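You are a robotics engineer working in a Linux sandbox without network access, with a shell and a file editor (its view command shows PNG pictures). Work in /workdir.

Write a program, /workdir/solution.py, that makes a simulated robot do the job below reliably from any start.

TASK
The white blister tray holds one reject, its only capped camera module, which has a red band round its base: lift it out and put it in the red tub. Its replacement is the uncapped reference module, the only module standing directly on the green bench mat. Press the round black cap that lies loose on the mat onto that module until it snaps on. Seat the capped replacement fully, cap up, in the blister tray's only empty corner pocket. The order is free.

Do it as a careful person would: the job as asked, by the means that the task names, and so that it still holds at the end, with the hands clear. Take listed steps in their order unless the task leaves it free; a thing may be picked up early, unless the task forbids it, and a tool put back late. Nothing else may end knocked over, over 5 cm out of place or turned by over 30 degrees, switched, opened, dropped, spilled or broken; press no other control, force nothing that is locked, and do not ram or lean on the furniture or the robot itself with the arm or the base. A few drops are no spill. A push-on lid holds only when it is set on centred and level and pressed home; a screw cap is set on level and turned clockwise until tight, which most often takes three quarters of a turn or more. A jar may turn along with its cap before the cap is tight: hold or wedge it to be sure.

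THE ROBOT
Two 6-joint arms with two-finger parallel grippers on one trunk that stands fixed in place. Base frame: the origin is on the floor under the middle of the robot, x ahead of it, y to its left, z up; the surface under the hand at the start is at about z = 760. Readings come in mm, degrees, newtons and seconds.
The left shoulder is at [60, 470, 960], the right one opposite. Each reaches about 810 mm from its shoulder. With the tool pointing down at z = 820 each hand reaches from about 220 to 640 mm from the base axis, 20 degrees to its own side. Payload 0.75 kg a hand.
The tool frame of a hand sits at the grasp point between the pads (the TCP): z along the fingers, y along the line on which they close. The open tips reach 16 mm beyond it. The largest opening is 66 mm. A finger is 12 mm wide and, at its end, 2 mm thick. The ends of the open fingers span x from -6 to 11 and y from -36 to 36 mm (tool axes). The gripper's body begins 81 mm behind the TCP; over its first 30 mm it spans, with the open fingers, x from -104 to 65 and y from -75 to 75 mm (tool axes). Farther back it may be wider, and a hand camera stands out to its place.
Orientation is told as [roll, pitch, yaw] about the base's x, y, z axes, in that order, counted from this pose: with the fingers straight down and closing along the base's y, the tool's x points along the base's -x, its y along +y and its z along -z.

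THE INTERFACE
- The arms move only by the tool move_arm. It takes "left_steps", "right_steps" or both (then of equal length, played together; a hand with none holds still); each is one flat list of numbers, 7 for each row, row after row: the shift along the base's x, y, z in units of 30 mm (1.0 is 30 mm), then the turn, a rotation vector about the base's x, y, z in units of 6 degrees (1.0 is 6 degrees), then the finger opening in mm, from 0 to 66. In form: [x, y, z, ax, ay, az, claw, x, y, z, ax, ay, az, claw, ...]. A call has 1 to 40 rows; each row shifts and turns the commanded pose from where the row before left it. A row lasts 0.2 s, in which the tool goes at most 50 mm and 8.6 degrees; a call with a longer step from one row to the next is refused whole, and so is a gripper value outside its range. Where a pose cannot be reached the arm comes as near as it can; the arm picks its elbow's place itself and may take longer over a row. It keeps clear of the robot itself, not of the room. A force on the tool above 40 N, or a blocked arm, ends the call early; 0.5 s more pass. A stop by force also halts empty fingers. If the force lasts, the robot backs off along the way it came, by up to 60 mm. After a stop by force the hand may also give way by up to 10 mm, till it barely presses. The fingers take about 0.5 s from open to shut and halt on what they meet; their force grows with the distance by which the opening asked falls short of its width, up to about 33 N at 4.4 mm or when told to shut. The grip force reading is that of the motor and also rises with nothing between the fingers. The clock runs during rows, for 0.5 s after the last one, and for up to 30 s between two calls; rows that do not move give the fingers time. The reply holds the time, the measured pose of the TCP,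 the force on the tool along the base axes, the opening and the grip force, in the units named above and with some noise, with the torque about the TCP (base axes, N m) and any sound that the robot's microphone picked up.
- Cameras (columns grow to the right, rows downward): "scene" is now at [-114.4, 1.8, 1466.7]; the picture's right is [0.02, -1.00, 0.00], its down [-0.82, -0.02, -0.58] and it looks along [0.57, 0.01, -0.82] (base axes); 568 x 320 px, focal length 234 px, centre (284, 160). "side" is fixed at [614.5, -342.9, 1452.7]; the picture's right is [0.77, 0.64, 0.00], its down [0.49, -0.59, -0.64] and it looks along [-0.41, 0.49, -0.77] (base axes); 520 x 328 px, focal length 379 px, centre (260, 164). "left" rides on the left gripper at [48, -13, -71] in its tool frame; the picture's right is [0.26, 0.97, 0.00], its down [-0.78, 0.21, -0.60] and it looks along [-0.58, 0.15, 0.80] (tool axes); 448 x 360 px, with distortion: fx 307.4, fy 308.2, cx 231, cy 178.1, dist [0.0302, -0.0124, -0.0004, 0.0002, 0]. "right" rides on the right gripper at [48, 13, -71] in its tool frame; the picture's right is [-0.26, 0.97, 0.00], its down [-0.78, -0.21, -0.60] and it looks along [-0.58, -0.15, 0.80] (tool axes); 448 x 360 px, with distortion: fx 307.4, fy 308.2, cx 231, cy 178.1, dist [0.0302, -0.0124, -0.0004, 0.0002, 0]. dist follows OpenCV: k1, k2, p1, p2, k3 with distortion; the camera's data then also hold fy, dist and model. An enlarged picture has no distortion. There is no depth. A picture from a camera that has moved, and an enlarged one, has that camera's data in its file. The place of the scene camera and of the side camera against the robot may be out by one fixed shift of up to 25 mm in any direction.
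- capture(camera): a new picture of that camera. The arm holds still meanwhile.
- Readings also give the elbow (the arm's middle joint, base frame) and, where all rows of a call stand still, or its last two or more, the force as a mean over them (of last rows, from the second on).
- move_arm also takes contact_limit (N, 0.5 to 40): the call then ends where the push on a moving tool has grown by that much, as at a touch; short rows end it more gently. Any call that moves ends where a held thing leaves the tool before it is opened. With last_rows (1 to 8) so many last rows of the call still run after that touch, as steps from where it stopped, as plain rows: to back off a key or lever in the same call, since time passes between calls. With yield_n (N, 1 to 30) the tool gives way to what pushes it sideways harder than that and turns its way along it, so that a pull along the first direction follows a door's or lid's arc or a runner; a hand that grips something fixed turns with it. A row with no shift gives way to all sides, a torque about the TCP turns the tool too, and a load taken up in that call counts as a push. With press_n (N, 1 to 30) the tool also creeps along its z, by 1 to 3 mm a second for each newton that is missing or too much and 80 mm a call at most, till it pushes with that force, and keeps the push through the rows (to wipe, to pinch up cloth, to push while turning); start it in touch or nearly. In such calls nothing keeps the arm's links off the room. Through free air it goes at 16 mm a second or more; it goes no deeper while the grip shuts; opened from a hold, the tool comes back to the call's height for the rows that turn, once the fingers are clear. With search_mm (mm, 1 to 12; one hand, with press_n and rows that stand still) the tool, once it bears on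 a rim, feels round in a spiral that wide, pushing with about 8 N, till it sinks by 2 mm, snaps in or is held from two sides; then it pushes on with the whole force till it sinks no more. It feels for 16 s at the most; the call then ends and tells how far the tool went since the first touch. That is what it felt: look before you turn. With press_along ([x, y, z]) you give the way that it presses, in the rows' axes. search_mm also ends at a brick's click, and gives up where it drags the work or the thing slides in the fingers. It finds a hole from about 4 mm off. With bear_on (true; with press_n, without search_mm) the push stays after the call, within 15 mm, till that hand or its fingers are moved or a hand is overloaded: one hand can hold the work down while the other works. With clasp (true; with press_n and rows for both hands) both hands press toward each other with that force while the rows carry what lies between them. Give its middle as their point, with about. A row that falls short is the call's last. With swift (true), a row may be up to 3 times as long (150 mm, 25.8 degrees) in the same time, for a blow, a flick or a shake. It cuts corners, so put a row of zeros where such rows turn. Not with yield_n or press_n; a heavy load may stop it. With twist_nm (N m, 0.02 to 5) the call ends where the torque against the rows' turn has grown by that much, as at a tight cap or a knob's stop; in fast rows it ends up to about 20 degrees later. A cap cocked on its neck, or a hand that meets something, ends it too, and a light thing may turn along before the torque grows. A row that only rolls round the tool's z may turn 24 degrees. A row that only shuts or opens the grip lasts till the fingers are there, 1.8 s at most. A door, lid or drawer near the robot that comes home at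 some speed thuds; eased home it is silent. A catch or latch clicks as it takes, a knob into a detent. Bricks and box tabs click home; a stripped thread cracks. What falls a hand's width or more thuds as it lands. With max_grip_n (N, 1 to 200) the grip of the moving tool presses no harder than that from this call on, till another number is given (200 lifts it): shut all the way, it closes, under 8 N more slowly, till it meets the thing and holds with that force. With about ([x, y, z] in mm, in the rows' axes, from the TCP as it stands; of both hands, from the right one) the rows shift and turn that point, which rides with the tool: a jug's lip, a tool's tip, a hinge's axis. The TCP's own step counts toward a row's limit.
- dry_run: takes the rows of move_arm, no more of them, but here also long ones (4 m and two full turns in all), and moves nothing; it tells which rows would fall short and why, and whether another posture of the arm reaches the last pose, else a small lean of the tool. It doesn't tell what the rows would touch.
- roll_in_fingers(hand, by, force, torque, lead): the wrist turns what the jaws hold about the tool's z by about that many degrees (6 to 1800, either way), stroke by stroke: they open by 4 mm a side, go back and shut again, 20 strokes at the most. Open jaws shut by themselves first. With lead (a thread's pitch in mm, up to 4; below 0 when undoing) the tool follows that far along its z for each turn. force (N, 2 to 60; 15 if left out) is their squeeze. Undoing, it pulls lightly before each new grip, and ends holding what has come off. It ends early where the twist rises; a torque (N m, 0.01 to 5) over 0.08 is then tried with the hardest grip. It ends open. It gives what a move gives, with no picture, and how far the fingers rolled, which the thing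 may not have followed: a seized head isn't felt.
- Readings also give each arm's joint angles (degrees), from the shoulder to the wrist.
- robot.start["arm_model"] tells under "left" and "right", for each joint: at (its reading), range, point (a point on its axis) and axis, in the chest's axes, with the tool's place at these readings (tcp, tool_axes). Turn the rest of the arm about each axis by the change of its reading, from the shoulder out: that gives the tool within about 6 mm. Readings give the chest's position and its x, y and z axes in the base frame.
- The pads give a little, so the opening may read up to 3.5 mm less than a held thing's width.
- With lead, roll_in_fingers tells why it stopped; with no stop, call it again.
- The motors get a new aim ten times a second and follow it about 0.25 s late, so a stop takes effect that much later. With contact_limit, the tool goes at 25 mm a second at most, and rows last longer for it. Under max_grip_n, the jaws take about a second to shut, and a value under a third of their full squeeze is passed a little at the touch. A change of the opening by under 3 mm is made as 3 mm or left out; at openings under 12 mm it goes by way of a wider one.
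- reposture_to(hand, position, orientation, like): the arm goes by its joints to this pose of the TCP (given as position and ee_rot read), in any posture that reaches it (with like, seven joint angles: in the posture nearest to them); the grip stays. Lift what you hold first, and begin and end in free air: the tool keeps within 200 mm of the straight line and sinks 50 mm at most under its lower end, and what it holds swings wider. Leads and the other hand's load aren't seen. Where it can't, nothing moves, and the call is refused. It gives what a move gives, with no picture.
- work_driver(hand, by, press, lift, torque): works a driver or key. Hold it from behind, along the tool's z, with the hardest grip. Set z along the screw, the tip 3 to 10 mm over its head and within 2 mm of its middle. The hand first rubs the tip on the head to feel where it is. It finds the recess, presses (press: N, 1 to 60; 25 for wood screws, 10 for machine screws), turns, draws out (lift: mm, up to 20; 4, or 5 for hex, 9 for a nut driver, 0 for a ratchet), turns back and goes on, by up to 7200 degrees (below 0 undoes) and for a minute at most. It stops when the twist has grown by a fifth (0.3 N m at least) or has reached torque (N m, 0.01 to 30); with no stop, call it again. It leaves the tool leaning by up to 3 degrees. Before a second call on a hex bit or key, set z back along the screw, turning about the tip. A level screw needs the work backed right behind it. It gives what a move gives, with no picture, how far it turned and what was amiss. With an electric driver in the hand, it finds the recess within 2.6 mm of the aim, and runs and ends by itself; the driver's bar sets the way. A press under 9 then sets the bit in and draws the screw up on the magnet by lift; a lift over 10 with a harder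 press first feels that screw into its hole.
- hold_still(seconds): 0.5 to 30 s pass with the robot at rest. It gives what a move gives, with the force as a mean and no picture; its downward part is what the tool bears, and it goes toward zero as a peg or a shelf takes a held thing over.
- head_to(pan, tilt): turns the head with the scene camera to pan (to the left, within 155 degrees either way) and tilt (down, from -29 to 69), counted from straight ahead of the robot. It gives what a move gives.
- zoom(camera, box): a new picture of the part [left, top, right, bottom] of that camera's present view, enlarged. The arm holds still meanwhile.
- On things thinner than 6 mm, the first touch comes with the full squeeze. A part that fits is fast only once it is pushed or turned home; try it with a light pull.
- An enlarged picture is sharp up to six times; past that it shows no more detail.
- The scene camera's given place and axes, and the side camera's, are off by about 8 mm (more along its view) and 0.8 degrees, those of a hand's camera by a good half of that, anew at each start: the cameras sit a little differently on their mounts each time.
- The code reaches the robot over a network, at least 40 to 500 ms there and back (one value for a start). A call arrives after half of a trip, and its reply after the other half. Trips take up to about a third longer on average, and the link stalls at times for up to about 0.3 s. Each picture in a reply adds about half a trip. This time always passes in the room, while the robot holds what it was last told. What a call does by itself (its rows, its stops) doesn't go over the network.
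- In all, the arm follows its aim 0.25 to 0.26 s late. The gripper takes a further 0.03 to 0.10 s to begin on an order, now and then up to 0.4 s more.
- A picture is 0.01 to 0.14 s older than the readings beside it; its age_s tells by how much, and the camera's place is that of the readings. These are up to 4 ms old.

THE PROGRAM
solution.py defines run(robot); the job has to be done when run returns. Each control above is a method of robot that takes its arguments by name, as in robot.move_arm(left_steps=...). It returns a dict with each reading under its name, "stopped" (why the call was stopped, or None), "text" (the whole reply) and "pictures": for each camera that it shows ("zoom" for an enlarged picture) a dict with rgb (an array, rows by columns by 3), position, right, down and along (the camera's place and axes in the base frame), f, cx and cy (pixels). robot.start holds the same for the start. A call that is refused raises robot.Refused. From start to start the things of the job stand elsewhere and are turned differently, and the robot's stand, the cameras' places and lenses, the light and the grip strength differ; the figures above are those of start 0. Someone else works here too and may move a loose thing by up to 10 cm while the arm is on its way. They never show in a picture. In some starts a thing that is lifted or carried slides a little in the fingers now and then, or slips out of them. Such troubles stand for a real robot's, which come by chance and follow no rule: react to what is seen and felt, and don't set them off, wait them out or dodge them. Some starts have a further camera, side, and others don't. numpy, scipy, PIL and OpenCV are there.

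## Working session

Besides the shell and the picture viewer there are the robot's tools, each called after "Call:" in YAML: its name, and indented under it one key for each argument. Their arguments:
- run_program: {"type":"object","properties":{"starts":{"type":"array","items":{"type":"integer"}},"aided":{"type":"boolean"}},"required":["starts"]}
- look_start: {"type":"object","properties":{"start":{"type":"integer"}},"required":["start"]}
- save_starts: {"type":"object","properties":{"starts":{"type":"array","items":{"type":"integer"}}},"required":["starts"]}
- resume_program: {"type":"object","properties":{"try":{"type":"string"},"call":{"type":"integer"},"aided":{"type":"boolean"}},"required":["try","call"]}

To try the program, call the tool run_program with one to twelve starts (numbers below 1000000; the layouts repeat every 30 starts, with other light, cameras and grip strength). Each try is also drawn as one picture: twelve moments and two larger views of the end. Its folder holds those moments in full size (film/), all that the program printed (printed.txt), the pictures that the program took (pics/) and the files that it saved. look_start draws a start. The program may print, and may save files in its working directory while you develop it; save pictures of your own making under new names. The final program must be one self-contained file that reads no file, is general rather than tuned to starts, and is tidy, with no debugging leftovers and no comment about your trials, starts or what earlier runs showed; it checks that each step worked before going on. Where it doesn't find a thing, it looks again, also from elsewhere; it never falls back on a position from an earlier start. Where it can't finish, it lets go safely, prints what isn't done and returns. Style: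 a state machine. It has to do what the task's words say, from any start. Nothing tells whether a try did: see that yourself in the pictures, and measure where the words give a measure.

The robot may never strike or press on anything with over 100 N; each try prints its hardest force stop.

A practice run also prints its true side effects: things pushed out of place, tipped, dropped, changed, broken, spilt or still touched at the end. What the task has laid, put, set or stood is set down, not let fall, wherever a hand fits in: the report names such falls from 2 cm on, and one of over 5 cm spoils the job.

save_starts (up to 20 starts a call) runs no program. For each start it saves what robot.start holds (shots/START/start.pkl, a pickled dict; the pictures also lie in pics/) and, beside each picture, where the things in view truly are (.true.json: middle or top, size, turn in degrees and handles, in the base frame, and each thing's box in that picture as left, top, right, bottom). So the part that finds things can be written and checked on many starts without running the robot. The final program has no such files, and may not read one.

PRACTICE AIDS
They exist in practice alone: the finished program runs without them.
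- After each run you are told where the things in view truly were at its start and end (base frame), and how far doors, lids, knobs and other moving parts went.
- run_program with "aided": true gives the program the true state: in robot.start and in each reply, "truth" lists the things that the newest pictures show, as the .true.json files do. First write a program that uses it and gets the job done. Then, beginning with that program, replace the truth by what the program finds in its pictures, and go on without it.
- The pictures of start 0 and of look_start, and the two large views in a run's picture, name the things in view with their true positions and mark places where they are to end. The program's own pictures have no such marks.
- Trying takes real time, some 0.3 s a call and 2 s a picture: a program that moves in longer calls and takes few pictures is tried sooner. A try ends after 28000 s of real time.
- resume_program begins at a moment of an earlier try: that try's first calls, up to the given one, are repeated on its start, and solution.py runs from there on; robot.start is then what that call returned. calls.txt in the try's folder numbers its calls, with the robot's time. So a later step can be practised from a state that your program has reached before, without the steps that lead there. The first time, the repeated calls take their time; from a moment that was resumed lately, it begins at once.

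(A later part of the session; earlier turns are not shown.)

```bash
cd /workdir; cat src/30_fit.py src/40_models.py
```

```text
# ---------------------------------------------------------------------------
# Fitting edge models to pictures
# ---------------------------------------------------------------------------

BRIGHTER, DARKER, GREENER, ANY = (1.0, 0.0), (-1.0, 0.0), (0.0, 1.0), (0.0, 0.0)


class Edges:
    """Edge points of a model, each with the change that the picture shows along `across`."""

    def __init__(self, points, along, across, change=ANY):
        self.points = np.asarray(points, float).reshape(-1, 3)
        self.along = np.broadcast_to(along, self.points.shape).astype(float)
        self.across = np.broadcast_to(across, self.points.shape).astype(float)
        self.change = np.broadcast_to(change, (len(self.points), 2)).astype(float)

    def __getitem__(self, keep):
        return Edges(self.points[keep], self.along[keep], self.across[keep], self.change[keep])

    @staticmethod
    def join(parts):
        return Edges(*(np.concatenate([getattr(p, k) for p in parts]) for k in ("points", "along", "across", "change")))

    @staticmethod
    def line(start, end, across, change, spacing):
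        start, end = np.array(start, float), np.array(end, float)
        count = max(2, int(np.linalg.norm(end - start) / spacing) + 1)
        return Edges(np.linspace(start, end, count), unit(end - start), across, change)

    @staticmethod
    def ring(radius, z, change, count=72):
        angles = (np.arange(count) + 0.5) * 2 * math.pi / count
        out = np.c_[np.cos(angles), np.sin(angles), np.zeros(count)]
        return Edges(out * radius + UP * z, np.cross(UP, out), out, change)

    def arc(self, eye, least=-1.0, most=1.0):
        """The points that face the eye by so much: 1 is right toward it, -1 right away."""
        facing = (unit((eye - self.points) * (1, 1, 0)) * self.across).sum(1)
        return self[(facing >= least) & (facing <= most)]

    def raised(self, height):
        return Edges(self.points + UP * height, self.along, self.across, self.change)

    def seen_from(self, eye, solids):
        """Drops the points that lie behind solids, given as upright cylinders (radius, low, high)."""
        seen = np.ones(len(self.points), bool)
        slope = (eye - self.points) / np.maximum(eye[2] - self.points[:, 2:], 1e-3)
        for radius, low, high in solids:
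            rise = np.linspace(low, high, 12) - self.points[:, 2:]
            x, y = (self.points[:, k:k + 1] + slope[:, k:k + 1] * rise for k in (0, 1))
            seen &= ~((rise > 0.2) & (np.hypot(x, y) < radius)).any(1)
        return self[seen]


def sample(image, pixels):
    flat = pixels.reshape(-1, 2).astype(np.float32)
    grid = np.pad(flat, ((0, -len(flat) % 1024), (0, 0))).reshape(-1, 1024, 2)
    values = cv2.remap(image, grid, None, cv2.INTER_LINEAR, borderMode=cv2.BORDER_REPLICATE)
    return values.reshape(-1, *image.shape[2:])[:len(flat)].reshape(*pixels.shape[:-1], *image.shape[2:])


def smooth(image, sigma):
    return cv2.GaussianBlur(image.astype(np.float32), (0, 0), sigma)


def shades(view, sigma=0.7):
    """Brightness and greenness of a picture."""
    rgb = view.rgb.astype(np.float32)
    return np.dstack([smooth(rgb.mean(2), sigma), smooth(2 * (rgb[..., 1] - rgb[..., 0]), max(sigma, 1.1))])


def trace(view, pose, edges):
    """The edge points within the picture, their pixels and the picture's directions across them."""
    points = pose.to_world(edges.points)
    pixels = view.project(points)
    along = unit(view.project(points + 0.05 * edges.along @ pose.axes.T) - pixels + 1e-12)
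    normals = np.c_[along[:, 1], -along[:, 0]]
    across = view.project(points + 0.05 * edges.across @ pose.axes.T) - pixels
    normals *= np.where((normals * across).sum(1) < 0, -1, 1)[:, None]
    keep = view.clear(pixels, 3) & (view.depth(points) > 20)
    return edges[keep], pixels[keep], normals[keep]


def response(slope, change):
    """How well slopes (points, places, shades) show the change expected at each point."""
    signed = (slope * change[:, None]).sum(-1)
    return np.where(change.any(1)[:, None], signed, 0.7 * np.linalg.norm(slope, axis=-1))


def search_edges(view, edges, pose, shifts, sigma, full):
    """Scores, from 0 to 1, for the pose moved by each of the shifts. An edge counts in full
    from the slope `full` on, in a picture blurred by sigma."""
    image = view.blurred_slopes(sigma)
    edges, _, normals = trace(view, pose, edges)
    if len(normals) < 12:
        return np.zeros(len(shifts))
    points, scores = pose.to_world(edges.points), []
    for part in np.array_split(shifts, len(shifts) * len(points) // 300000 + 1):
        pixels = view.project(points[:, None] + part[None])
        slopes = sample(image, pixels)
        across = slopes[..., :2] * normals[:, None, :1] + slopes[..., 2:] * normals[:, None, 1:]
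        along = slopes[..., :2] * normals[:, None, 1:] - slopes[..., 2:] * normals[:, None, :1]
        value = response(across, edges.change) - 0.5 * np.abs(response(along, edges.change))
        scores.append((value / (np.abs(value) + full) * view.inside(pixels)).mean(0))
    return np.concatenate(scores)


def shifts_in_view(view, point, across, along, step, depth_step):
    """A grid of shifts across and along the line of sight to a point."""
    sight = unit(point - view.position)
    first = unit(np.cross(sight, view.axes[1]))
    a, b = (np.arange(-int(r / s), int(r / s) + 1) * s for r, s in ((across, step), (along, depth_step)))
    return np.stack(np.meshgrid(a, a, b), -1).reshape(-1, 3) @ np.array([first, np.cross(sight, first), sight])


def fit_edges(view, model, pose, reaches, shift_sd, turn_sd, floor=2.5, prior=None):
    """Refines a pose so that model(pose), a set of Edges, lies on the picture's edges.

    Each pass searches `reach` mm to either side. The pose is held near the prior by the standard
    deviations in mm and, about its own axes, in degrees. Returns the pose and the share of edge
    points that found their edge."""
    image, prior, share = shades(view), prior or pose, 0.0
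    stiffness = 1 / np.r_[np.broadcast_to(shift_sd, 3), np.radians(np.broadcast_to(turn_sd, 3))]
    for reach in reaches:
        edges, pixels, normals = trace(view, pose, model(pose))
        if len(pixels) < 12:
            return pose, 0.0
        scale = view.f / view.depth(pose.to_world(edges.points))
        span = np.clip(reach * scale, 1.5, 40)
        offsets = np.arange(-int(2 * span.max()) - 1, int(2 * span.max()) + 2) / 2
        spots = pixels[:, None] + normals[:, None] * offsets[None, :, None]
        aside, ahead = np.c_[-normals[:, 1], normals[:, 0]][:, None], 0.75 * normals[:, None]
        slope = response(sum(sample(image, spots + k * aside + ahead) - sample(image, spots + k * aside - ahead)
                             for k in (-1.2, 0, 1.2)) / 4.5, edges.change)
        peak = np.zeros_like(slope, bool)
        peak[:, 1:-1] = (slope[:, 1:-1] >= slope[:, :-2]) & (slope[:, 1:-1] > slope[:, 2:]) & (slope[:, 1:-1] > floor)
        near = np.abs(offsets) / span[:, None]
        merit = np.where(peak & (near <= 1), np.sqrt(np.maximum(slope, 0)) * np.exp(-near ** 2), 0)
        best, found = np.clip(merit.argmax(1), 1, len(offsets) - 2), merit.max(1) > 0
        low, mid, high = (slope[np.arange(len(best)), best + k] for k in (-1, 0, 1))
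        bend = np.minimum(low - 2 * mid + high, -1e-6)
        targets = pixels + normals * (offsets[best] + np.clip(0.25 * (low - high) / bend, -0.25, 0.25))[:, None]
        trust = found * np.clip(mid / (3 * floor), 0, 1)
        for _ in range(4):
            points = pose.to_world(edges.points)
            now = view.project(points)
            miss = ((targets - now) * normals).sum(1)
            outward = (normals * (now - (view.cx, view.cy))).sum(1)[:, None]
            pull = (normals @ view.axes[:2] * view.f - outward * view.axes[2]) / view.depth(points)[:, None]
            frame = np.kron(np.eye(2), pose.axes)
            jacobian = np.c_[pull, np.cross(points - pose.origin, pull)] @ frame
            weight = trust / (1 + (miss / np.maximum(0.4 * span, 0.6)) ** 2) ** 2
            drift = np.r_[prior.origin - pose.origin, turn_between(pose.axes, prior.axes)] @ frame
            step = np.linalg.solve(jacobian.T @ (jacobian * weight[:, None]) + np.diag(stiffness ** 2),
                                   jacobian.T @ (weight * miss) + stiffness ** 2 * drift)
            pose = Pose(pose.origin + pose.axes @ step[:3], pose.axes @ turn(step[3:]))
        share = float(np.mean(found & (np.abs(miss) < np.maximum(1.0, 0.15 * scale))))
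    return pose, share


# ---------------------------------------------------------------------------
# Shapes of the fingers, the cap, the modules, the tray and the tub
# ---------------------------------------------------------------------------

TIP = np.array([2.85, 0.0, 16.0])     # the middle between the fingertips, in tool axes
CAP_RADIUS, CAP_HEIGHT = 11.875, 11.25
MODULE_RADIUS, MODULE_HEIGHT = 12.6, 20.0
CAP_SEAT = 12.0               # height of a seated cap's lower rim above the module's foot
PITCH, ROWS, COLUMNS, TRAY_BORDER, POCKET_RIM = 33.75, 8, 6, 21.9, 14.83
TRAY_SIZE = np.array([ROWS - 1, COLUMNS - 1]) * PITCH + 2 * TRAY_BORDER
TRAY_HEIGHT, POCKET_DEPTH = 11.0, 10.0
TUB_SIZE, TUB_HEIGHT = np.array([90.0, 110.0]), 35.0

MODULE_SOLIDS = [(11.6, 8.8, 11.5), (10.0, 11.5, 20.8)]


def finger_edges(opening):
    """Outline of both fingertips, in tool axes, as the hand's camera sees it."""
    parts = []
    for side in (-1, 1):
        near, far = (TIP + (x, side * opening / 2, 0) for x in (5.08, -5.08))
        outer = near + (0, side * 1.37, 0)
        out_way, in_way = np.array([0.189, side * 0.443, -1]), np.array([-0.351, side * 0.096, -1])
        parts += [Edges.line(near - (0.8, 0, 0), far + (0.8, 0, 0), UP, ANY, 0.4),
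                  Edges.line(outer + out_way, outer + 24 * out_way, (0, side, 0), ANY, 0.8),
                  Edges.line(far + in_way, far + 28 * in_way, (-1, 0, 0), ANY, 1.0)]
    return Edges.join(parts)


def finger_solids(opening):
    """Corners of the space that each finger takes up, in tool axes."""
    return [np.array([TIP + (x * (6.5 + spread * rise), side * (opening / 2 + y + flare * rise), 1.5 - rise)
                      for rise in (0, 62) for x, spread in ((1, 0.19), (-1, 0.36))
                      for y, flare in ((-1.5, 0.09), (3, 0.45))]) for side in (-1, 1)]


def box_corners(size, height):
    return np.array(list(itertools.product((-size[0] / 2, size[0] / 2), (-size[1] / 2, size[1] / 2), (0, height))))


def cap_edges(eye):
    """The rings on a cap's top, from the middle of its lower rim."""
    ring = Edges.ring
    return Edges.join([
        ring(7.16, CAP_HEIGHT, BRIGHTER).arc(eye, most=0), ring(6.14, 11.15, DARKER).arc(eye, 0.3),
        ring(9.84, 11.05, DARKER).arc(eye, 0.3), ring(9.84, 11.05, ANY).arc(eye, most=0.3),
        ring(10.67, 7.93, BRIGHTER).arc(eye, 0.1),
        ring(CAP_RADIUS, 7.43, DARKER).arc(eye, 0.3), ring(CAP_RADIUS, 7.43, ANY).arc(eye, -0.2, 0.3)])


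def module_edges(eye):
    """The light band round the reference module's base, with its bright upper rim."""
    ring = Edges.ring
    return Edges.join([ring(12.6, 1.54, DARKER).arc(eye, 0.2), ring(12.33, 8.84, BRIGHTER, 96),
                       ring(12.65, 8.84, DARKER, 96).arc(eye, most=0.25)]).seen_from(eye, MODULE_SOLIDS)


def seated_cap_edges(eye):
    return cap_edges(eye - UP * CAP_SEAT).raised(CAP_SEAT)


def band_edges(eye):
    """What shows of the light band under a cap."""
    return module_edges(eye).arc(eye, 0.3)


class Shape:
    """A turned part, with its origin in the middle of its foot."""

    def __init__(self, name, outline, rings, banded, standing):
        self.name, self.outline = name, np.array(outline)
        self.standing = standing    # gives the edges that show best while it stands upright
        self.height = outline[-1][1]
        self.middle = UP * self.height / 2
        self.hull = np.concatenate([Edges.ring(radius, z, ANY, 16).points for radius, z in outline])
        parts = [Edges.ring(radius, z, ANY, 48) for radius, z in rings]
        for z, way in BAND_RIMS if banded else ():
            rim = Edges.ring(MODULE_RADIUS, z, ANY, 64)
            parts.append(Edges(rim.points, rim.along, way, DARKER))
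        self.rings = Edges.join(parts)

    def tumbled(self, eye):
        """Its rings and the outline of its walls, as far as they show from any side."""
        parts, bearing, distance = [self.rings], math.atan2(eye[1], eye[0]), math.hypot(eye[0], eye[1])
        for (radius, low), (above, high) in zip(self.outline, self.outline[1:]):
            for side in (-1, 1) if radius == above and distance > 3 * radius else ():
                out = turn(UP * (bearing + side * math.acos(radius / distance)))[:, 0]
                parts.append(Edges.line(out * radius + UP * (low + 0.4), out * radius + UP * (high - 0.4), out, ANY, 1.0))
        edges = Edges.join(parts)
        sight = edges.points[:, None] + unit(eye - edges.points)[:, None] * np.arange(0.7, 24, 1.2)[:, None]
        solid = np.interp(sight[..., 2], self.outline[:, 1], self.outline[:, 0], 0, 0)
        return edges[~(np.hypot(sight[..., 0], sight[..., 1]) < solid - 0.2).any(1)]

    def underside(self, pose):
        """The point below its middle that is level with its lowest point."""
        return at_height(pose.to_world(self.middle), pose.to_world(self.hull)[:, 2].min())


def on_module(profile):
    return [(radius, z + CAP_SEAT) for radius, z in profile]


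BAND_RIMS = [(1.5, -UP), (8.87, UP)]
CAP_OUTLINE = [(CAP_RADIUS, 0.0), (CAP_RADIUS, 7.43), (10.67, 7.93), (10.67, 10.3), (9.84, 11.05)]
CAP_RINGS = [(11.8, 0.0), (10.6, 0.0), (CAP_RADIUS, 7.43), (10.8, 8.0), (9.84, 11.05), (7.16, CAP_HEIGHT)]
BASE_OUTLINE = [(11.85, 0.7), (MODULE_RADIUS, 1.5), (MODULE_RADIUS, 8.87), (11.6, 8.9), (11.6, 11.5)]
BARREL_OUTLINE = [(10.0, 11.6), (10.0, MODULE_HEIGHT)]
CAPPED_FORM = (BASE_OUTLINE + on_module(CAP_OUTLINE), BASE_OUTLINE[:1] + on_module(CAP_RINGS), True)

CAP = Shape("loose cap", CAP_OUTLINE, CAP_RINGS, False, cap_edges)
MODULE = Shape("uncapped module", BASE_OUTLINE + BARREL_OUTLINE, BASE_OUTLINE[::4] + BARREL_OUTLINE[1:], True, module_edges)
CAPPED = Shape("capped module", *CAPPED_FORM, seated_cap_edges)
REPLACEMENT = Shape("capped replacement", *CAPPED_FORM, lambda eye: Edges.join([seated_cap_edges(eye), band_edges(eye)]))


def stands(pose):
    return angle_between(pose.up, UP) < 15


def seen_by(view, edges):
    """The model that fit_edges takes, for edges that depend on the eye's place."""
    return lambda pose: edges(pose.to_local(view.position))


def tub_edges(eye):
    """The tub's outline: the foot of the walls that face the eye, and the rim of the others."""
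    parts = []
    for axis, side in itertools.product((0, 1), (-1, 1)):
        out, along = side * np.eye(3)[[axis, 1 - axis]]
        middle = out * TUB_SIZE[axis] / 2 + UP * (0 if eye @ out > TUB_SIZE[axis] / 2 else TUB_HEIGHT)
        half = along * (TUB_SIZE[1 - axis] / 2 - 10)
        parts.append(Edges.line(middle - half, middle + half, out, GREENER, 1.5))
    return Edges.join(parts)


def pocket_centre(row, column):
    return np.array([(row - (ROWS - 1) / 2) * PITCH, (column - (COLUMNS - 1) / 2) * PITCH, 0.0])


def tray_edges():
    """The tray's outline and the rims of its pockets, from the middle of its top."""
    x, y, _ = pocket_centre(ROWS - 1, COLUMNS - 1) + TRAY_BORDER
    outline, rims = [], []
    for side in (-1, 1):
        outline += [Edges.line((side * x, 5 - y, 0), (side * x, y - 5, 0), (side, 0, 0), DARKER, 2),
                    Edges.line((5 - x, side * y, 0), (x - 5, side * y, 0), (0, side, 0), DARKER, 2)]
        for row, column in np.ndindex(ROWS, COLUMNS):
            for out, along in np.eye(3)[[[0, 1], [1, 0]]]:
                middle = pocket_centre(row, column) + side * POCKET_RIM * out
                rims.append(Edges.line(middle - 6 * along, middle + 6 * along, side * out, BRIGHTER, 2.9))
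    return Edges.join(outline), Edges.join(outline + rims)


TRAY_OUTLINE, TRAY_EDGES = tray_edges()


def fit_part(view, edges, guess, across, along, tilt_sd, tilts=(0,)):
    """Pose and share of found edges of a cap or module within `across` and `along` mm of a guess.
    The search starts from each pair of the tilts, in degrees."""
    model, scale = seen_by(view, edges), view.f / view.depth(guess.origin)
    shifts = shifts_in_view(view, guess.origin, across, along, 0.45, 2.5)
    middle, starts = UP * np.median(model(guess).points[:, 2]), []
    for tilt in itertools.product(tilts, tilts, [0]):
        axes = guess.axes @ turn(np.radians(tilt))
        pose = Pose(guess.to_world(middle) - axes @ middle, axes)
        scores = search_edges(view, model(pose)[::2], pose, shifts, max(0.8, round(0.2 * scale, 1)), 4.0)
        starts.append((scores.max(), pose.moved(shifts[scores.argmax()])))
    start = max(starts, key=lambda found: found[0])[1]
    return fit_edges(view, model, start, (0.6, 0.6, 0.5, 0.4, 0.3, 0.3), 10.0, tilt_sd)


def fit_tumbled(view, shape, middle, across):
    """Pose and share of found edges of a part that lies anyhow, with its middle near a point."""
    model, blur = seen_by(view, shape.tumbled), round(0.7 * view.f / view.depth(middle), 1)

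    def best_fit(poses, shifts, count):
        starts = []
        for pose in poses:
            edges = model(pose)[::2]
            scores = search_edges(view, edges, pose, shifts, blur, 3.0)
            starts.append((scores.max() * len(edges.points) ** 0.5, pose.moved(shifts[scores.argmax()])))
        fits = [fit_edges(view, model, start, (1.6, 1.2, 0.8, 0.6, 0.4, 0.4), 10.0, (15, 15, 0.1), 1.5)
                for _, start in sorted(starts, key=lambda found: -found[0])[:count]]
        return max(fits, key=lambda fit: len(model(fit[0]).points) * (fit[1] - 0.35))

    def posed(middle, axes):
        return Pose(middle - axes @ shape.middle, axes)

    heights = np.linspace(-0.995, 0.995, 160)
    spiral = [turn(UP * 2.4 * k) @ turn((0, math.acos(z), 0)) for k, z in enumerate(heights)]
    rough, _ = best_fit([posed(middle, axes) for axes in spiral], shifts_in_view(view, middle, across, 16, 1.3, 16), 10)
    nearby = [posed(rough.to_world(shape.middle), rough.axes @ turn(np.radians(tilt)))
              for tilt in itertools.product((-8, 0, 8), (-8, 0, 8), [0])]
    return best_fit(nearby, shifts_in_view(view, middle, 3, 16, 0.7, 4), 4)


def track(view, edges, guess, tilt_sd, tilts=(0,), least=0.5):
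    """Pose of a cap or module that is expected at the guess, or None. It searches ever more widely."""
    best = guess, 0.0
    for across in (3, 8, 16):
        fit = fit_part(view, edges, guess, across, min(1.3 * across, 11), tilt_sd, tilts if across < 10 else (0,))
        best = max(best, fit, key=lambda fit: fit[1])
        if best[1] > least + 0.15:
            break
    track.share = (across, round(best[1], 2))  #dbg
    return best[0] if best[1] > least else None


def fit_fingers(view, tool, opening):
    """Where the fingers truly are as the camera sees them, and the share of their outline found."""
    edges = finger_edges(opening)
    shifts = shifts_in_view(view, tool.to_world(TIP), 14, 22, 0.8, 2.0)
    scores = search_edges(view, edges[::2], tool, shifts, 1.2, 3.0)
    fits = [fit_edges(view, lambda pose: edges, tool.moved(shifts[k]), (1.2, 0.8, 0.5, 0.5), 10.0, 0.15)
            for k in np.argsort(-scores)[:3]]
    return max(fits, key=lambda fit: fit[1])
```

```bash
cd /workdir; cat src/50_find.py src/60_survey.py
```

```text
# ---------------------------------------------------------------------------
# Finding things
# ---------------------------------------------------------------------------

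def colours(view):
    """How green against red, and how yellow against blue, each pixel is."""
    rgb = smooth(view.rgb, 1.0)
    return [(rgb[..., 1] - rgb[..., k]) / (rgb.sum(2) + 20) for k in (0, 2)]


class Ground:
    """A picture laid flat on a level plane and sorted into mat, red and grey."""

    def __init__(self, view, middle, reach, step=1.5):
        green, yellow = colours(view)
        level = np.median(green[green > 0.04]) if (green > 0.04).mean() > 0.02 else 0.1
        ticks = np.arange(-reach, reach + step, step)
        self.step = step
        self.points = np.stack(np.meshgrid(middle[0] + ticks, middle[1] + ticks, middle[2:], indexing="ij"), -1)[:, :, 0]
        pixels = view.project(self.points)
        self.seen = view.clear(pixels) & (view.depth(self.points) > 20)
        self.green, yellow = sample(green, pixels), sample(yellow, pixels)
        self.bright = sample(smooth(view.rgb.mean(2), 0.7), pixels)
        self.mat = self.seen & (self.green > 0.55 * level) & (yellow > -0.1)
        self.red = self.seen & (self.green < -0.07)
        self.grey = self.seen & ~self.mat & ~self.red & (np.abs(yellow) < 0.1)

    def share(self, mask, outer, inner=0.0):
        """The share of a ring round each point that the mask covers."""
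        size = int(outer / self.step)
        radii = np.hypot(*np.mgrid[-size:size + 1, -size:size + 1]) * self.step
        ring = ((radii >= inner) & (radii <= outer)).astype(np.float32)
        return cv2.filter2D(mask.astype(np.float32), -1, ring / ring.sum(), borderType=cv2.BORDER_CONSTANT)

    def small_things(self, in_tub=False):
        """Middles of grey things of a cap's size that have mat, or the tub's red, round them."""
        mat, red, seen = (self.share(mask, 29, 23) for mask in (self.mat, self.red, self.seen))
        clear = (mat + (1.0 if in_tub else 0.8) * red) / np.maximum(seen, 0.5)
        score = smooth(self.share(self.grey, 9) * clear, 3 / self.step)
        peaks = (score == ndimage.maximum_filter(score, int(20 / self.step))) & (score > (0.3 if in_tub else 0.42))
        peaks &= (self.share(self.grey, 29, 23) < 0.3) & ((red if in_tub else mat) > 0.25)
        return [spot for spot in self.points[peaks][np.argsort(-score[peaks])] if in_tub or self.contrast(spot) > 0.9]

    def contrast(self, spot):
        """The span of brightness at a spot, against the brightness round it. Shadows have little."""
        distance = np.linalg.norm(self.points - spot, axis=-1)
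        dark, light = np.percentile(self.bright[distance < 14], (8, 95))
        return (light - dark) / max(np.median(self.bright[self.seen & (distance > 23) & (distance < 29)]), 1.0)

    def best_box(self, votes, size, yaws, within):
        """The rectangle whose outline best parts the votes for it from those against, and its score."""
        count = int((np.linalg.norm(size) / 2 + 25) / self.step)
        grid = np.stack(np.mgrid[-count:count + 1, -count:count + 1], -1) * self.step
        near = np.linalg.norm(self.points - self.points.mean((0, 1)), axis=-1) <= within
        best = (None, -1.0)
        for yaw in yaws:
            axes = yawed(yaw)
            beyond = (np.abs(grid @ axes[:2, :2]) - size / 2).max(-1)
            inner, outer = (beyond < 0) & (beyond > -25), (beyond > 0) & (beyond < 14)
            kernel = (inner / inner.sum() - outer / outer.sum()) / 2
            score = near * cv2.filter2D(votes, -1, kernel.astype(np.float32), borderType=cv2.BORDER_CONSTANT)
            if score.max() > best[1]:
                best = (Pose(self.points.reshape(-1, 3)[score.argmax()], axes), float(score.max()))
        return best

    def votes(self, mask):
        """1 where the mask holds, -1 where it is seen not to, and 0 where nothing is seen."""
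        return (self.seen * (2.0 * mask - 1)).astype(np.float32)


def find_tub(view, guess, reach, height_sd):
    """The tub's foot, or None. The fit starts from the guess, and from where it is red both
    at the height of the rim and on the mat."""
    foot, rim = (Ground(view, guess.origin + UP * z, reach + 90, 2.5) for z in (0, TUB_HEIGHT))
    votes = np.minimum(foot.votes(foot.red), rim.votes(rim.red))
    rough, score = foot.best_box(votes, TUB_SIZE, range(0, 180, 6), reach)
    fits = [fit_edges(view, seen_by(view, tub_edges), start, (16, 12, 8, 5, 3, 2),
                      (20, 20, height_sd), (height_sd / 2, height_sd / 2, 8), 3)
            for start in (guess, rough, Pose(rough.origin, yawed(rough.yaw + 90)))]
    tub, share = max(fits, key=lambda fit: fit[1])
    print("  tub", tub.origin, round(score, 2), [round(f[1], 2) for f in fits])  #dbg
    return tub if score > 0.15 and share > 0.6 else None


def rough_tray(view, middle, reach, yaws):
    ground = Ground(view, middle, reach + 200, 3.0)
    return ground.best_box(ground.votes(ground.grey), TRAY_SIZE, yaws, reach)


def find_tray(view, guess, reach, tilt_sd):
    """The tray's top near a guess, and the share of its edges that were found."""
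    yaws = guess.yaw + np.arange(-9, 10, 3)
    starts = sorted((rough_tray(view, guess.origin + UP * z, reach, yaws) for z in range(-30, 31, 10)),
                    key=lambda found: -found[1])
    best = guess, 0.0
    for tray, _ in starts:
        tray, _ = fit_edges(view, lambda pose: TRAY_OUTLINE, tray, (12, 12, 8, 4), 30, (tilt_sd, tilt_sd, 5), 8)
        best = max(best, fit_tray(view, tray, (5, 4, 3, 2, 1.5, 1), tilt_sd), key=lambda fit: fit[1])
        if best[1] > 0.8:
            break
    return best


def fit_tray(view, guess, reaches, turn_sd):
    return fit_edges(view, lambda pose: TRAY_EDGES, guess, reaches, 10, turn_sd, 2)


def track_tray(view, guess):
    """Pose of the tray that is expected at the guess, or None."""
    tray, share = fit_tray(view, guess, (6, 4, 3, 2, 1.5, 1), 0.5)
    if share < 0.7:
        shifts = shifts_in_view(view, view.on_plane((view.cx, 90), guess.origin[2]), 13, 8, 1.3, 4)
        scores = search_edges(view, TRAY_EDGES[::3], guess, shifts, 2.0, 4.0)
        second = fit_tray(view, guess.moved(shifts[scores.argmax()]), (4, 3, 2, 1.5, 1), 0.5)
        tray, share = max((tray, share), second, key=lambda fit: fit[1])
    track.share = round(share, 2)  #dbg
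    return tray if share > 0.55 else None


def find_part(view, shape, middle, level, anyhow):
    """Pose of a part that stands with its middle near a point, or that lies there anyhow; else None."""
    pose, share = fit_part(view, shape.standing, Pose(middle - level @ shape.middle, level), 9, 26, 3.0)
    print("  cand", shape.name, middle, pose.origin, pose.up, round(share, 2))  #dbg
    if share > 0.65 and stands(pose):
        return pose
    if anyhow:
        pose, share = fit_tumbled(view, shape, middle, 14)
        print("  tumbled", pose.origin, pose.up, round(share, 2))  #dbg
        if share > 0.48:
            return pose
    return None


class TrayPicture:
    """The tray's brightness, against that of its white border."""

    def __init__(self, view, tray):
        self.view, self.tray, self.bright = view, tray, smooth(view.rgb.mean(2), 0.7)
        self.white = 1.0
        self.white = np.median(self.shade(TRAY_OUTLINE.points - 3 * TRAY_OUTLINE.across))

    def shade(self, points):
        return sample(self.bright, self.view.project(self.tray.to_world(points))) / self.white

    def disc(self, pocket, radius, height, percentile):
        points = np.concatenate([Edges.ring(radius * k / 3, height, ANY, 6 * k).points for k in (1, 2, 3)])
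        return np.percentile(self.shade(pocket_centre(*pocket) + points), percentile)

    def is_empty(self, pocket):
        """A black module darkens its pocket."""
        return self.disc(pocket, 9, 0, 25) > 0.31

    def cap_grey(self, pocket):
        """A cap's top is lighter than a module's lens."""
        return self.disc(pocket, 5.5, CAPPED.height - POCKET_DEPTH, 30)

    def darkened(self, earlier):
        """The places that have turned darker since an earlier picture, as where a part has fallen."""
        xs, ys = (np.arange(-side / 2, side / 2, 1.5) for side in TRAY_SIZE)
        points = np.stack(np.meshgrid(xs, ys, [0.0], indexing="ij"), -1)[:, :, 0]
        change = smooth(np.maximum(earlier.shade(points) - self.shade(points) - 0.15, 0), 4.5)
        peaks = (change == ndimage.maximum_filter(change, 25)) & (change > 0.08)
        print("  darkened", np.sort(change[change == ndimage.maximum_filter(change, 25)])[::-1][:4])  #dbg
        return self.tray.to_world(points[peaks][np.argsort(-change[peaks])])


# ---------------------------------------------------------------------------
# The survey with the head camera
# ---------------------------------------------------------------------------

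WORK_MIDDLE = np.array([430.0, 30.0, BENCH_Z])
FARTHEST = 650.0
HEAD_AIMS = [(0, 50), (14, 46), (-14, 54)]


@dataclass
class Thing:
    foot: np.ndarray
    shape: Shape = None     # if it is seen to stand upright
    seen: bool = True       # or else it is only a place to look at


def within(box, size, points, margin=0.0):
    return (np.abs(box.to_local(points)[..., :2]) < size / 2 + margin).all(-1)


def slid_to_height(view, point, z):
    return view.on_plane(view.project(point), z)


class Survey:
    """What the head camera shows of the tray, the tub and loose parts of the given shapes,
    with the mat at BENCH_Z."""

    def __init__(self, robot, aim, shapes, first):
        self.robot, self.lift = robot, 0.0
        robot.head_to(pan=aim[0], tilt=aim[1])
        self.whole = View(robot.capture(camera="scene")["pictures"]["scene"])
        self.tray, self.pockets = self.see_tray(first.tray.yaw if first else 0.0)
        area = self.look(WORK_MIDDLE, 240).without([self.tray.to_world(box_corners(TRAY_SIZE + 3, -TRAY_HEIGHT))])
        self.tub = find_tub(area, Pose(WORK_MIDDLE), 330, 0.1)
        self.ground = Ground(area, WORK_MIDDLE + UP * 8, 400)
        if not self.ground.mat.any():
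            raise OutOfSight("the mat is not in sight")
        self.mat_edge = np.percentile(self.ground.points[self.ground.mat][:, 0], 1)
        self.clutter = self.see_clutter()
        spots = [spot for spot in self.ground.small_things() if self.mat_edge < spot[0] < FARTHEST and not self.in_tub(spot)]
        self.things = [self.identify(spot, shapes) for spot in spots[:6]]
        self.things += [Thing(at_height(spot, BENCH_Z)) for spot in self.ground.small_things(True) if self.in_tub(spot)]
        for spot in self.pockets.darkened(first.pockets)[:3] if first else ():
            self.things.append(Thing(at_height(spot, BENCH_Z)))
        print("survey", self.tray.origin, self.tub and self.tub.origin, *[f'{t.shape and t.shape.name}{t.foot[:2].round().astype(int)}' for t in self.things])  #dbg

    def look(self, point, radius):
        box = self.whole.box_round(point - UP * self.lift, radius)
        view = View(self.robot.zoom(camera="scene", box=box)["pictures"]["zoom"])
        return view.placed(view.pose.moved(UP * self.lift))

    def see_tray(self, usual_yaw):
        top, whole = WORK_MIDDLE + UP * TRAY_HEIGHT, self.whole
        for _ in range(3):
            rough, _ = rough_tray(whole, top, 340, range(-90, 90, 6))
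            view = self.look(rough.origin, 175)
            for yaw in (rough.yaw, rough.yaw + 90):
                yaw = usual_yaw + (yaw - usual_yaw + 90) % 180 - 90
                tray, share = find_tray(view, Pose(rough.origin, yawed(yaw)), 70, 0.3)
                if share > 0.7:
                    self.lift = top[2] - tray.origin[2]
                    return Pose(at_height(tray.origin, top[2]), yawed(tray.yaw)), TrayPicture(view, tray)
            whole = whole.without([rough.to_world(box_corners(TRAY_SIZE * 0.8, 0))])
        raise OutOfSight("the blister tray is not in sight")

    def see_clutter(self):
        """Where other things stand on the bench."""
        points = self.ground.points
        other = (self.ground.share(self.ground.mat, 20) < 0.15) & (points[..., 0] > self.mat_edge + 60)
        return other & ~self.at_tray(points, 20) & ~self.in_tub(points, 30)

    def identify(self, spot, shapes):
        view = self.look(spot, 30)
        for shape in shapes:
            pose, share = fit_part(view, shape.standing, Pose(spot - shape.middle), 9, 0, 0.3)
            print("  identify", spot, shape.name, round(share, 2))  #dbg
            if share > (0.45 if shape is MODULE else 0.62):
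                return Thing(slid_to_height(view, pose.origin, BENCH_Z), shape)
        return Thing(at_height(spot, BENCH_Z))

    def shows_seated(self, pocket):
        """Whether a capped module stands on the floor of a pocket."""
        if self.pockets.is_empty(pocket):
            return False
        floor = self.pocket_floor(pocket)
        view = self.look(floor + UP * 18, 30)
        pose, share = fit_part(view, CAPPED.standing, Pose(floor), 6, 0, 0.3)
        top = slid_to_height(view, pose.to_world(UP * CAPPED.height), floor[2] + CAPPED.height)
        print("  seated?", pocket, round(share, 2), top - floor)  #dbg
        return share > 0.55 and flat_distance(top, floor) < 3.5

    def pocket_floor(self, pocket):
        return self.tray.to_world(pocket_centre(*pocket) - UP * POCKET_DEPTH)

    def at_tray(self, points, margin=0.0):
        return within(self.tray, TRAY_SIZE, points, margin)

    def in_tub(self, points, margin=0.0):
        return within(self.tub, TUB_SIZE, points, margin) if self.tub else np.zeros(points.shape[:-1], bool)

    def over_clutter(self, points):
        cells = ((points - self.ground.points[0, 0])[:, :2] / self.ground.step).astype(int)
        return self.clutter[tuple(np.clip(cells, 0, len(self.clutter) - 1).T)]

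    def obstacles(self, *places):
        """Boxes (pose of the foot, size, height) round all but the things at the places, the first of
        which is where the hand is to work."""
        boxes = [(Pose(thing.foot), np.full(2, 24.0), 23.0) for thing in self.things
                 if all(flat_distance(thing.foot, place) > 18 for place in places) and not self.at_tray(thing.foot)]
        if not self.at_tray(places[0]):
            foot = self.tray.moved(-UP * TRAY_HEIGHT)
            boxes += [(foot, TRAY_SIZE, TRAY_HEIGHT), (foot, TRAY_SIZE - 22, CAPPED.height)]
        for axis, side in itertools.product((0, 1), (-1, 1)) if self.tub else ():
            out = np.eye(3)[axis]
            boxes.append((self.tub.carry(Pose(out * side * TUB_SIZE[axis] / 2)), np.where(out[:2], 2.0, TUB_SIZE), TUB_HEIGHT))
        return boxes

    def free_spots(self):
        """Places with bare mat all round, well away from the bench's edge."""
        clear = (self.ground.share(self.ground.mat, 55) > 0.985) & (self.ground.points[..., 0] > self.mat_edge + 80)
        return self.ground.points[::14, ::14][clear[::14, ::14]] - UP * 8
```

```bash
cd /workdir; cat src/70_hand.py
```

```text
# ---------------------------------------------------------------------------
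# What a hand can do
# ---------------------------------------------------------------------------

CARRY_HEIGHT = 46.0
APPROACH_OPENING = 38.0
HALF_TIP = 5.08             # half the width of a fingertip
HOLDING_FORCE = 12.0
ENTRY_DEPTH = 2.7
ENTRY_ATTEMPTS = 9


@dataclass
class Stance:
    """How the tool stands at a place on the bench."""
    place: np.ndarray
    yaw: float
    tilt: float

    @property
    def axes(self):
        return tool_pose(self.yaw, self.tilt)


@dataclass
class Load:
    """What a hand holds, and how things stood as it took hold."""
    shape: Shape
    pose: Pose          # from the hand's camera
    stance: Stance
    axes: np.ndarray    # of the tool
    level: np.ndarray   # the part's axis, which is the mat's normal if it stood upright
    ground: float       # the height of its lowest point


def is_within(part, mouth, depth):
    """Whether a part has gone level into a mouth by that depth."""
    x, y, z = mouth.to_local(part.origin)
    return z < -depth and math.hypot(x, y) < 3.5 and angle_between(part.up, mouth.up) < 9


def grip_height(shape, pose):
    """Where along its axis a part is gripped: near the end that is uppermost."""
    if shape is CAP:
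        return 4.7
    return shape.height - 6.3 if pose.up[2] > -0.35 else 5.2


class Hand(Arm):
    """An arm that steers by its camera. Its poses are as read from the motors, so they are
    a little off, but the fingers and the things that they go to are off alike."""

    def __init__(self, robot, side):
        super().__init__(robot, side)
        self.sign = 1 if side == "left" else -1
        self.calibrated = False
        self.shift = np.zeros(3)    # from where the survey has a thing to where this hand sees it
        self.load = None

    # Places and ways

    @property
    def camera(self):
        return self.camera_at(self.tool).pose

    @property
    def held(self):
        return self.camera.carry(self.load.pose)

    def reach(self, point):
        return flat_distance(point, self.kin.shoulder)

    def bearing(self, point):
        return math.degrees(math.atan2(*(point - self.kin.shoulder)[1::-1]))

    def slant(self, point):
        """The way in for each mm of descent, along which none of the big joints turns back."""
        return yawed(self.bearing(point)) @ np.array([0.45, 0.2, -1.0])

    def park(self):
        rest = Pose((250, 380 * self.sign, 980), tool_pose(-25 * self.sign, 0))
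        if np.linalg.norm(rest.origin - self.tool.origin) > 35:
            self.go(rest, within=30, pace=35)

    def rise(self, height):
        self.go(self.tool.moved(UP * height), within=12, pace=12)

    def face(self, point, axes, distance):
        """Goes to where the camera has the point in view, clear of the fingers."""
        camera = self.camera_at(Pose((0, 0, 0), axes)).pose
        sight = unit(camera.carry(self.fingers).to_world(TIP + (18, 0, 0)) - camera.origin)
        self.go(Pose(point - camera.origin - sight * distance, axes), within=12)

    def turned_to(self, stance):
        """The tool's axes for a stance, and the axis that the load then has."""
        spin = stance.axes @ self.load.stance.axes.T
        return spin @ self.load.axes, spin @ self.load.level

    def over(self, point, axes, height):
        """The tool's pose that has the load's underside at a height above the ground at a point."""
        load = Pose((0, 0, 0), axes).carry(self.tool.relative(self.held))
        return Pose(at_height(point, self.load.ground + height) - self.load.shape.underside(load), axes)

    def hover(self, point, axes, short):
        """Carries the load, low over the bench, to so many mm short of a point."""
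        self.go(self.over(point - yawed(self.bearing(point)) @ (short, 10, 0), axes, CARRY_HEIGHT), within=8, pace=16)

    def aimed(self, handle, target, turning):
        """The tool's pose that brings a handle, which rides with it, onto a target."""
        spin = swing(handle.up, target.up) if turning else np.eye(3)
        return Pose(target.origin + spin @ (self.tool.origin - handle.origin), spin @ self.tool.axes)

    def close_in(self, handle, target, measure, heights):
        """Brings a handle down the slant toward a target, through the heights. `measure` looks
        afresh and gives both their poses; the last ones are returned."""
        way = self.slant(target.origin)
        self.go(self.aimed(handle, target, True).moved(-way * 40))
        self.go(self.aimed(*measure(), True).moved(-way * 29), within=8, pace=8)
        for height in heights:
            self.advance(self.aimed(*measure(), False).origin - way * height)
        return measure()

    # Seeing

    def past_hand(self, view):
        """The picture less what the fingers and their load cover."""
        fingers = view.pose.carry(self.fingers)
        solids = [fingers.to_world(corners) for corners in finger_solids(self.width)]
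        if self.load:
            solids.append(view.pose.carry(self.load.pose).to_world(self.load.shape.hull * (1.08, 1.08, 1)))
        return view.without(solids)

    def wide_view(self):
        view = self.look()
        if not self.calibrated:
            fingers, share = fit_fingers(view, view.pose.carry(self.mount), self.width)
            print(self.side, "fingers", round(share, 2), self.mount.relative(view.pose.relative(fingers)).origin)  #dbg
            if share > 0.7:
                self.fingers, self.calibrated = view.pose.relative(fingers), True
        return self.past_hand(view)

    def seek(self, place, axes, finder, name, short=26):
        """Looks at a place of the survey, then round it, until the finder has a pose."""
        expected = place + self.shift
        outward = yawed(self.bearing(place))[:, 0]
        for distance, beyond in ((230, 0), (290, -70), (290, 70)):
            if self.load:
                self.hover(expected, axes, short - beyond / 3)
            else:
                self.face(expected + UP * 8 + outward * beyond, axes, distance)
            view = self.wide_view()
            found = finder(view, expected) if self.calibrated else None
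            if found is not None:
                return found
        raise OutOfSight(f"the {self.side} hand does not see the {name}")

    def spot_tray(self, view, tray, place):
        """The tray as this hand sees it, or None; the shift is noted for a place on it."""
        pose, share = find_tray(view, tray.moved(self.shift), 60, 3.0)
        print("  tray", pose.origin, pose.up, round(share, 2))  #dbg
        if share < 0.58:
            return None
        self.note_shift(place, pose.to_world(tray.to_local(place)))
        return pose

    def seek_part(self, shape, thing, axes, survey, up=UP):
        """The pose of a part at or near a thing of the survey. An empty hand finds it however it lies."""
        def finder(view, expected):
            level = swing(UP, up)
            if survey.at_tray(thing.foot, 20):
                tray = self.spot_tray(view, survey.tray, thing.foot)
                if tray is None:
                    return None
                spots, level = [tray.to_world(survey.tray.to_local(thing.foot)) + UP * 12], tray.axes
            else:
                in_tub = thing.seen and survey.in_tub(thing.foot)
                spots = Ground(view, expected + UP * 8, 60 if in_tub else 150).small_things(in_tub)
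            for spot in sorted(spots, key=lambda spot: flat_distance(spot, expected))[:3]:
                pose = find_part(self.past_hand(self.look(spot, 33)), shape, spot, level, not self.load)
                if pose is not None:
                    return pose
            return None

        pose = self.seek(thing.foot, axes, finder, shape.name)
        if thing.seen and not survey.at_tray(thing.foot, 20):
            self.note_shift(thing.foot, shape.underside(pose))
        return pose

    def seek_tub(self, tub, axes):
        """The tub's foot. Where it is not as the survey had it, a second look has to agree."""
        def finder(view, expected):
            return find_tub(view, Pose(at_height(expected, self.load.ground), tub.axes), 130, 6.0)

        for _ in range(4):
            seen = self.seek(tub.origin, axes, finder, "tub", 48)
            if flat_distance(seen.origin, tub.origin + self.shift) < 18:
                return seen
            tub = Pose(seen.origin - self.shift, yawed(seen.yaw))
        raise OutOfSight("the looks at the tub do not agree")

    def note_shift(self, surveyed, seen):
        if flat_distance(surveyed + self.shift, seen) < 50:
            self.shift = seen - surveyed

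    def see_load(self, view=None):
        """Fits an upright load again, since it may slide in the fingers."""
        view = view or self.look(self.held.to_world(self.load.shape.middle), 26)
        pose = track(view, self.load.shape.standing, view.pose.carry(self.load.pose), 3.0, (-7, 0, 7))
        if pose is None:
            raise OutOfSight(f"the {self.load.shape.name} is not seen in the {self.side} hand")
        self.load.pose = view.pose.relative(pose)
        return pose

    def bears_module(self):
        """Whether the reference module hangs under the cap that is held; the load is noted accordingly."""
        view = self.look(self.held.to_world(UP * (self.load.shape.height - 14)), 28)
        top = self.see_load(view).carry(Pose(UP * self.load.shape.height))
        module = top.carry(Pose(-UP * CAPPED.height))
        share = fit_edges(view, seen_by(view, band_edges), module, (1.0, 0.7, 0.5), 0.3, 1.0, 6.0)[1]
        print("  band", round(share, 2), "grip", self.fingers.relative(view.pose.relative(top.carry(Pose(-UP * CAP.height)))).origin, round(angle_between(top.up, self.load.level)), self.width)  #dbg
        self.load.shape = REPLACEMENT if share > 0.35 else CAP
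        self.load.pose = view.pose.relative(top.carry(Pose(-UP * self.load.shape.height)))
        return self.load.shape is REPLACEMENT

    # Taking and leaving

    def take(self, shape, pose, stance, support):
        """Takes hold of a part and lifts it. The fingertips stay above the height of its support."""
        upright, grip = stands(pose), Pose(UP * grip_height(shape, pose))
        room = min(4.7 if upright else 7.0, pose.to_world(grip.origin)[2] - support - 0.5)
        tilt = math.radians(abs(stance.tilt))
        x, _, z = stance.axes.T @ (UP if upright else pose.up)
        pinch = Pose(TIP - UP * max(1.0, (room - HALF_TIP * math.sin(tilt)) / math.cos(tilt)), turn((0, math.atan2(x, z), 0)))

        def measure():
            nonlocal pose
            view = self.look(pose.to_world(shape.middle), 30)
            if upright:
                pose = track(view, shape.standing, pose, 2.0)
            else:
                pose = track(self.past_hand(view), shape.tumbled, pose, 4.0, least=0.38)
            if pose is None:
                raise OutOfSight(f"the {shape.name} is no longer where it was")
            print("  take", self.camera.carry(self.fingers).to_local(pose.carry(grip).origin) - pinch.origin, pose.up, track.share)  #dbg
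            return self.camera.carry(self.fingers).carry(pinch), pose.carry(grip)

        self.opening = APPROACH_OPENING
        handle, target = self.close_in(self.camera.carry(self.fingers).carry(pinch), pose.carry(grip), measure, (20, 10))
        for _ in range(2):
            self.advance(self.aimed(handle, target, False).origin)
            handle, target = measure()
            miss = np.abs(self.tool.axes.T @ (target.origin - handle.origin))
            if (miss < (2.5, 4, 1.5)).all() or miss.max() > 7:
                break
        if not (miss < (4, 5, 3.5)).all():
            raise Setback(f"the fingers do not get round the {shape.name}")
        load = Load(shape, self.camera.relative(pose), stance, self.tool.axes, pose.up, shape.underside(pose)[2])
        self.set_opening(0, max_grip_n=HOLDING_FORCE)
        self.set_opening(0)
        self.load = load
        self.check_hold()
        self.rise(CARRY_HEIGHT)
        self.check_hold()

    def check_hold(self):
        if not 17 < self.width < 29:
            raise Setback(f"the {self.side} fingers are {self.width:.0f} mm apart, which is no part's width")

    def lower_until_borne(self, up, most):
        """Goes down in short steps until the tool no longer follows. Tells whether it came to rest."""
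        for _ in range(int(most / 3.5) + 1):
            before = self.tool.origin[2]
            self.sink(-up * 3.5)
            print("  lower", round(before - self.tool.origin[2], 1), self.force)  #dbg
            if before - self.tool.origin[2] < 1.5:
                return True
        return False

    def set_down(self, point, axes):
        """Sets the load on the mat or on the tub's floor, whose height is known roughly."""
        goal, way = self.over(point, axes, 0), self.slant(point)
        self.go(goal.moved(-way * CARRY_HEIGHT), within=8, pace=16)
        self.travel([goal.moved(-way * 24)], 8)
        self.advance(goal.origin - way * 9)
        if self.tool.origin[2] > goal.origin[2] + 18:
            raise Setback("something is in the way where the load was to be set down")
        if not self.lower_until_borne(UP, 40):
            raise Setback("nothing bears the load where it was to be set down")
        self.let_go()

    def let_go(self):
        self.load = None
        self.set_opening(APPROACH_OPENING)
        self.rise(CARRY_HEIGHT + 12)

    # Fitting together

    def enter(self, measure, aim):
        """Leads the load a little way into a mouth, so gently that a miss does no harm. Returns by
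        how much the tool missed its last step, or None if it was not lined up for that step."""
        load, mouth = self.close_in(*measure(), measure, (20, 11, 4.5))
        gap = mouth.origin + aim - load.origin
        height = -gap @ mouth.up
        outward, sideways, _ = yawed(self.bearing(mouth.origin)).T @ (gap + height * mouth.up) / max(height, 1.0)
        if not (0.05 < outward < 0.95 and -0.1 < sideways < 0.65):
            return None
        goal = self.tool.origin + gap * (1 + ENTRY_DEPTH / max(height, 1.0))
        self.advance(goal)
        return self.tool.origin - goal

    def insert(self, measure, go_home):
        """Tries again and again to enter a mouth and to go home in it, and tells whether that worked.
        `measure` gives the poses of the load and of the mouth."""
        aim = np.zeros(3)
        for attempt in range(ENTRY_ATTEMPTS):
            miss = self.enter(measure, aim + yawed(137.5 * attempt)[:, 0] * 0.15 * math.sqrt(attempt))
            if miss is not None:
                aim = np.clip(aim - 0.3 * miss * (1, 1, 0), -0.9, 0.9)
                with contextlib.suppress(OutOfSight):
                    load, mouth = measure()
                    if is_within(load, mouth, 0.8) and go_home(load, mouth):
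                        return True
            self.rise(26)
        return False

    def push(self, way, forces):
        """Presses along a way with one force after the other until something snaps, then eases off.
        Tells whether it heard the snap."""
        self.set_opening(0, max_grip_n=200.0)
        start, rest, snapped = self.q.copy(), self.command.copy(), False
        for force in forces:
            self.play(list(np.linspace(self.command, self.lean(rest + self.q - start, way * force), 4)[[1, 2, 3, 3]]))
            snapped = "heard: snap" in self.reply["text"]
            print("  push", force, self.tool.origin, self.force, snapped)  #dbg
            if snapped:
                break
        self.play(list(np.linspace(self.command, self.q, 6)[1:]))
        return snapped
```

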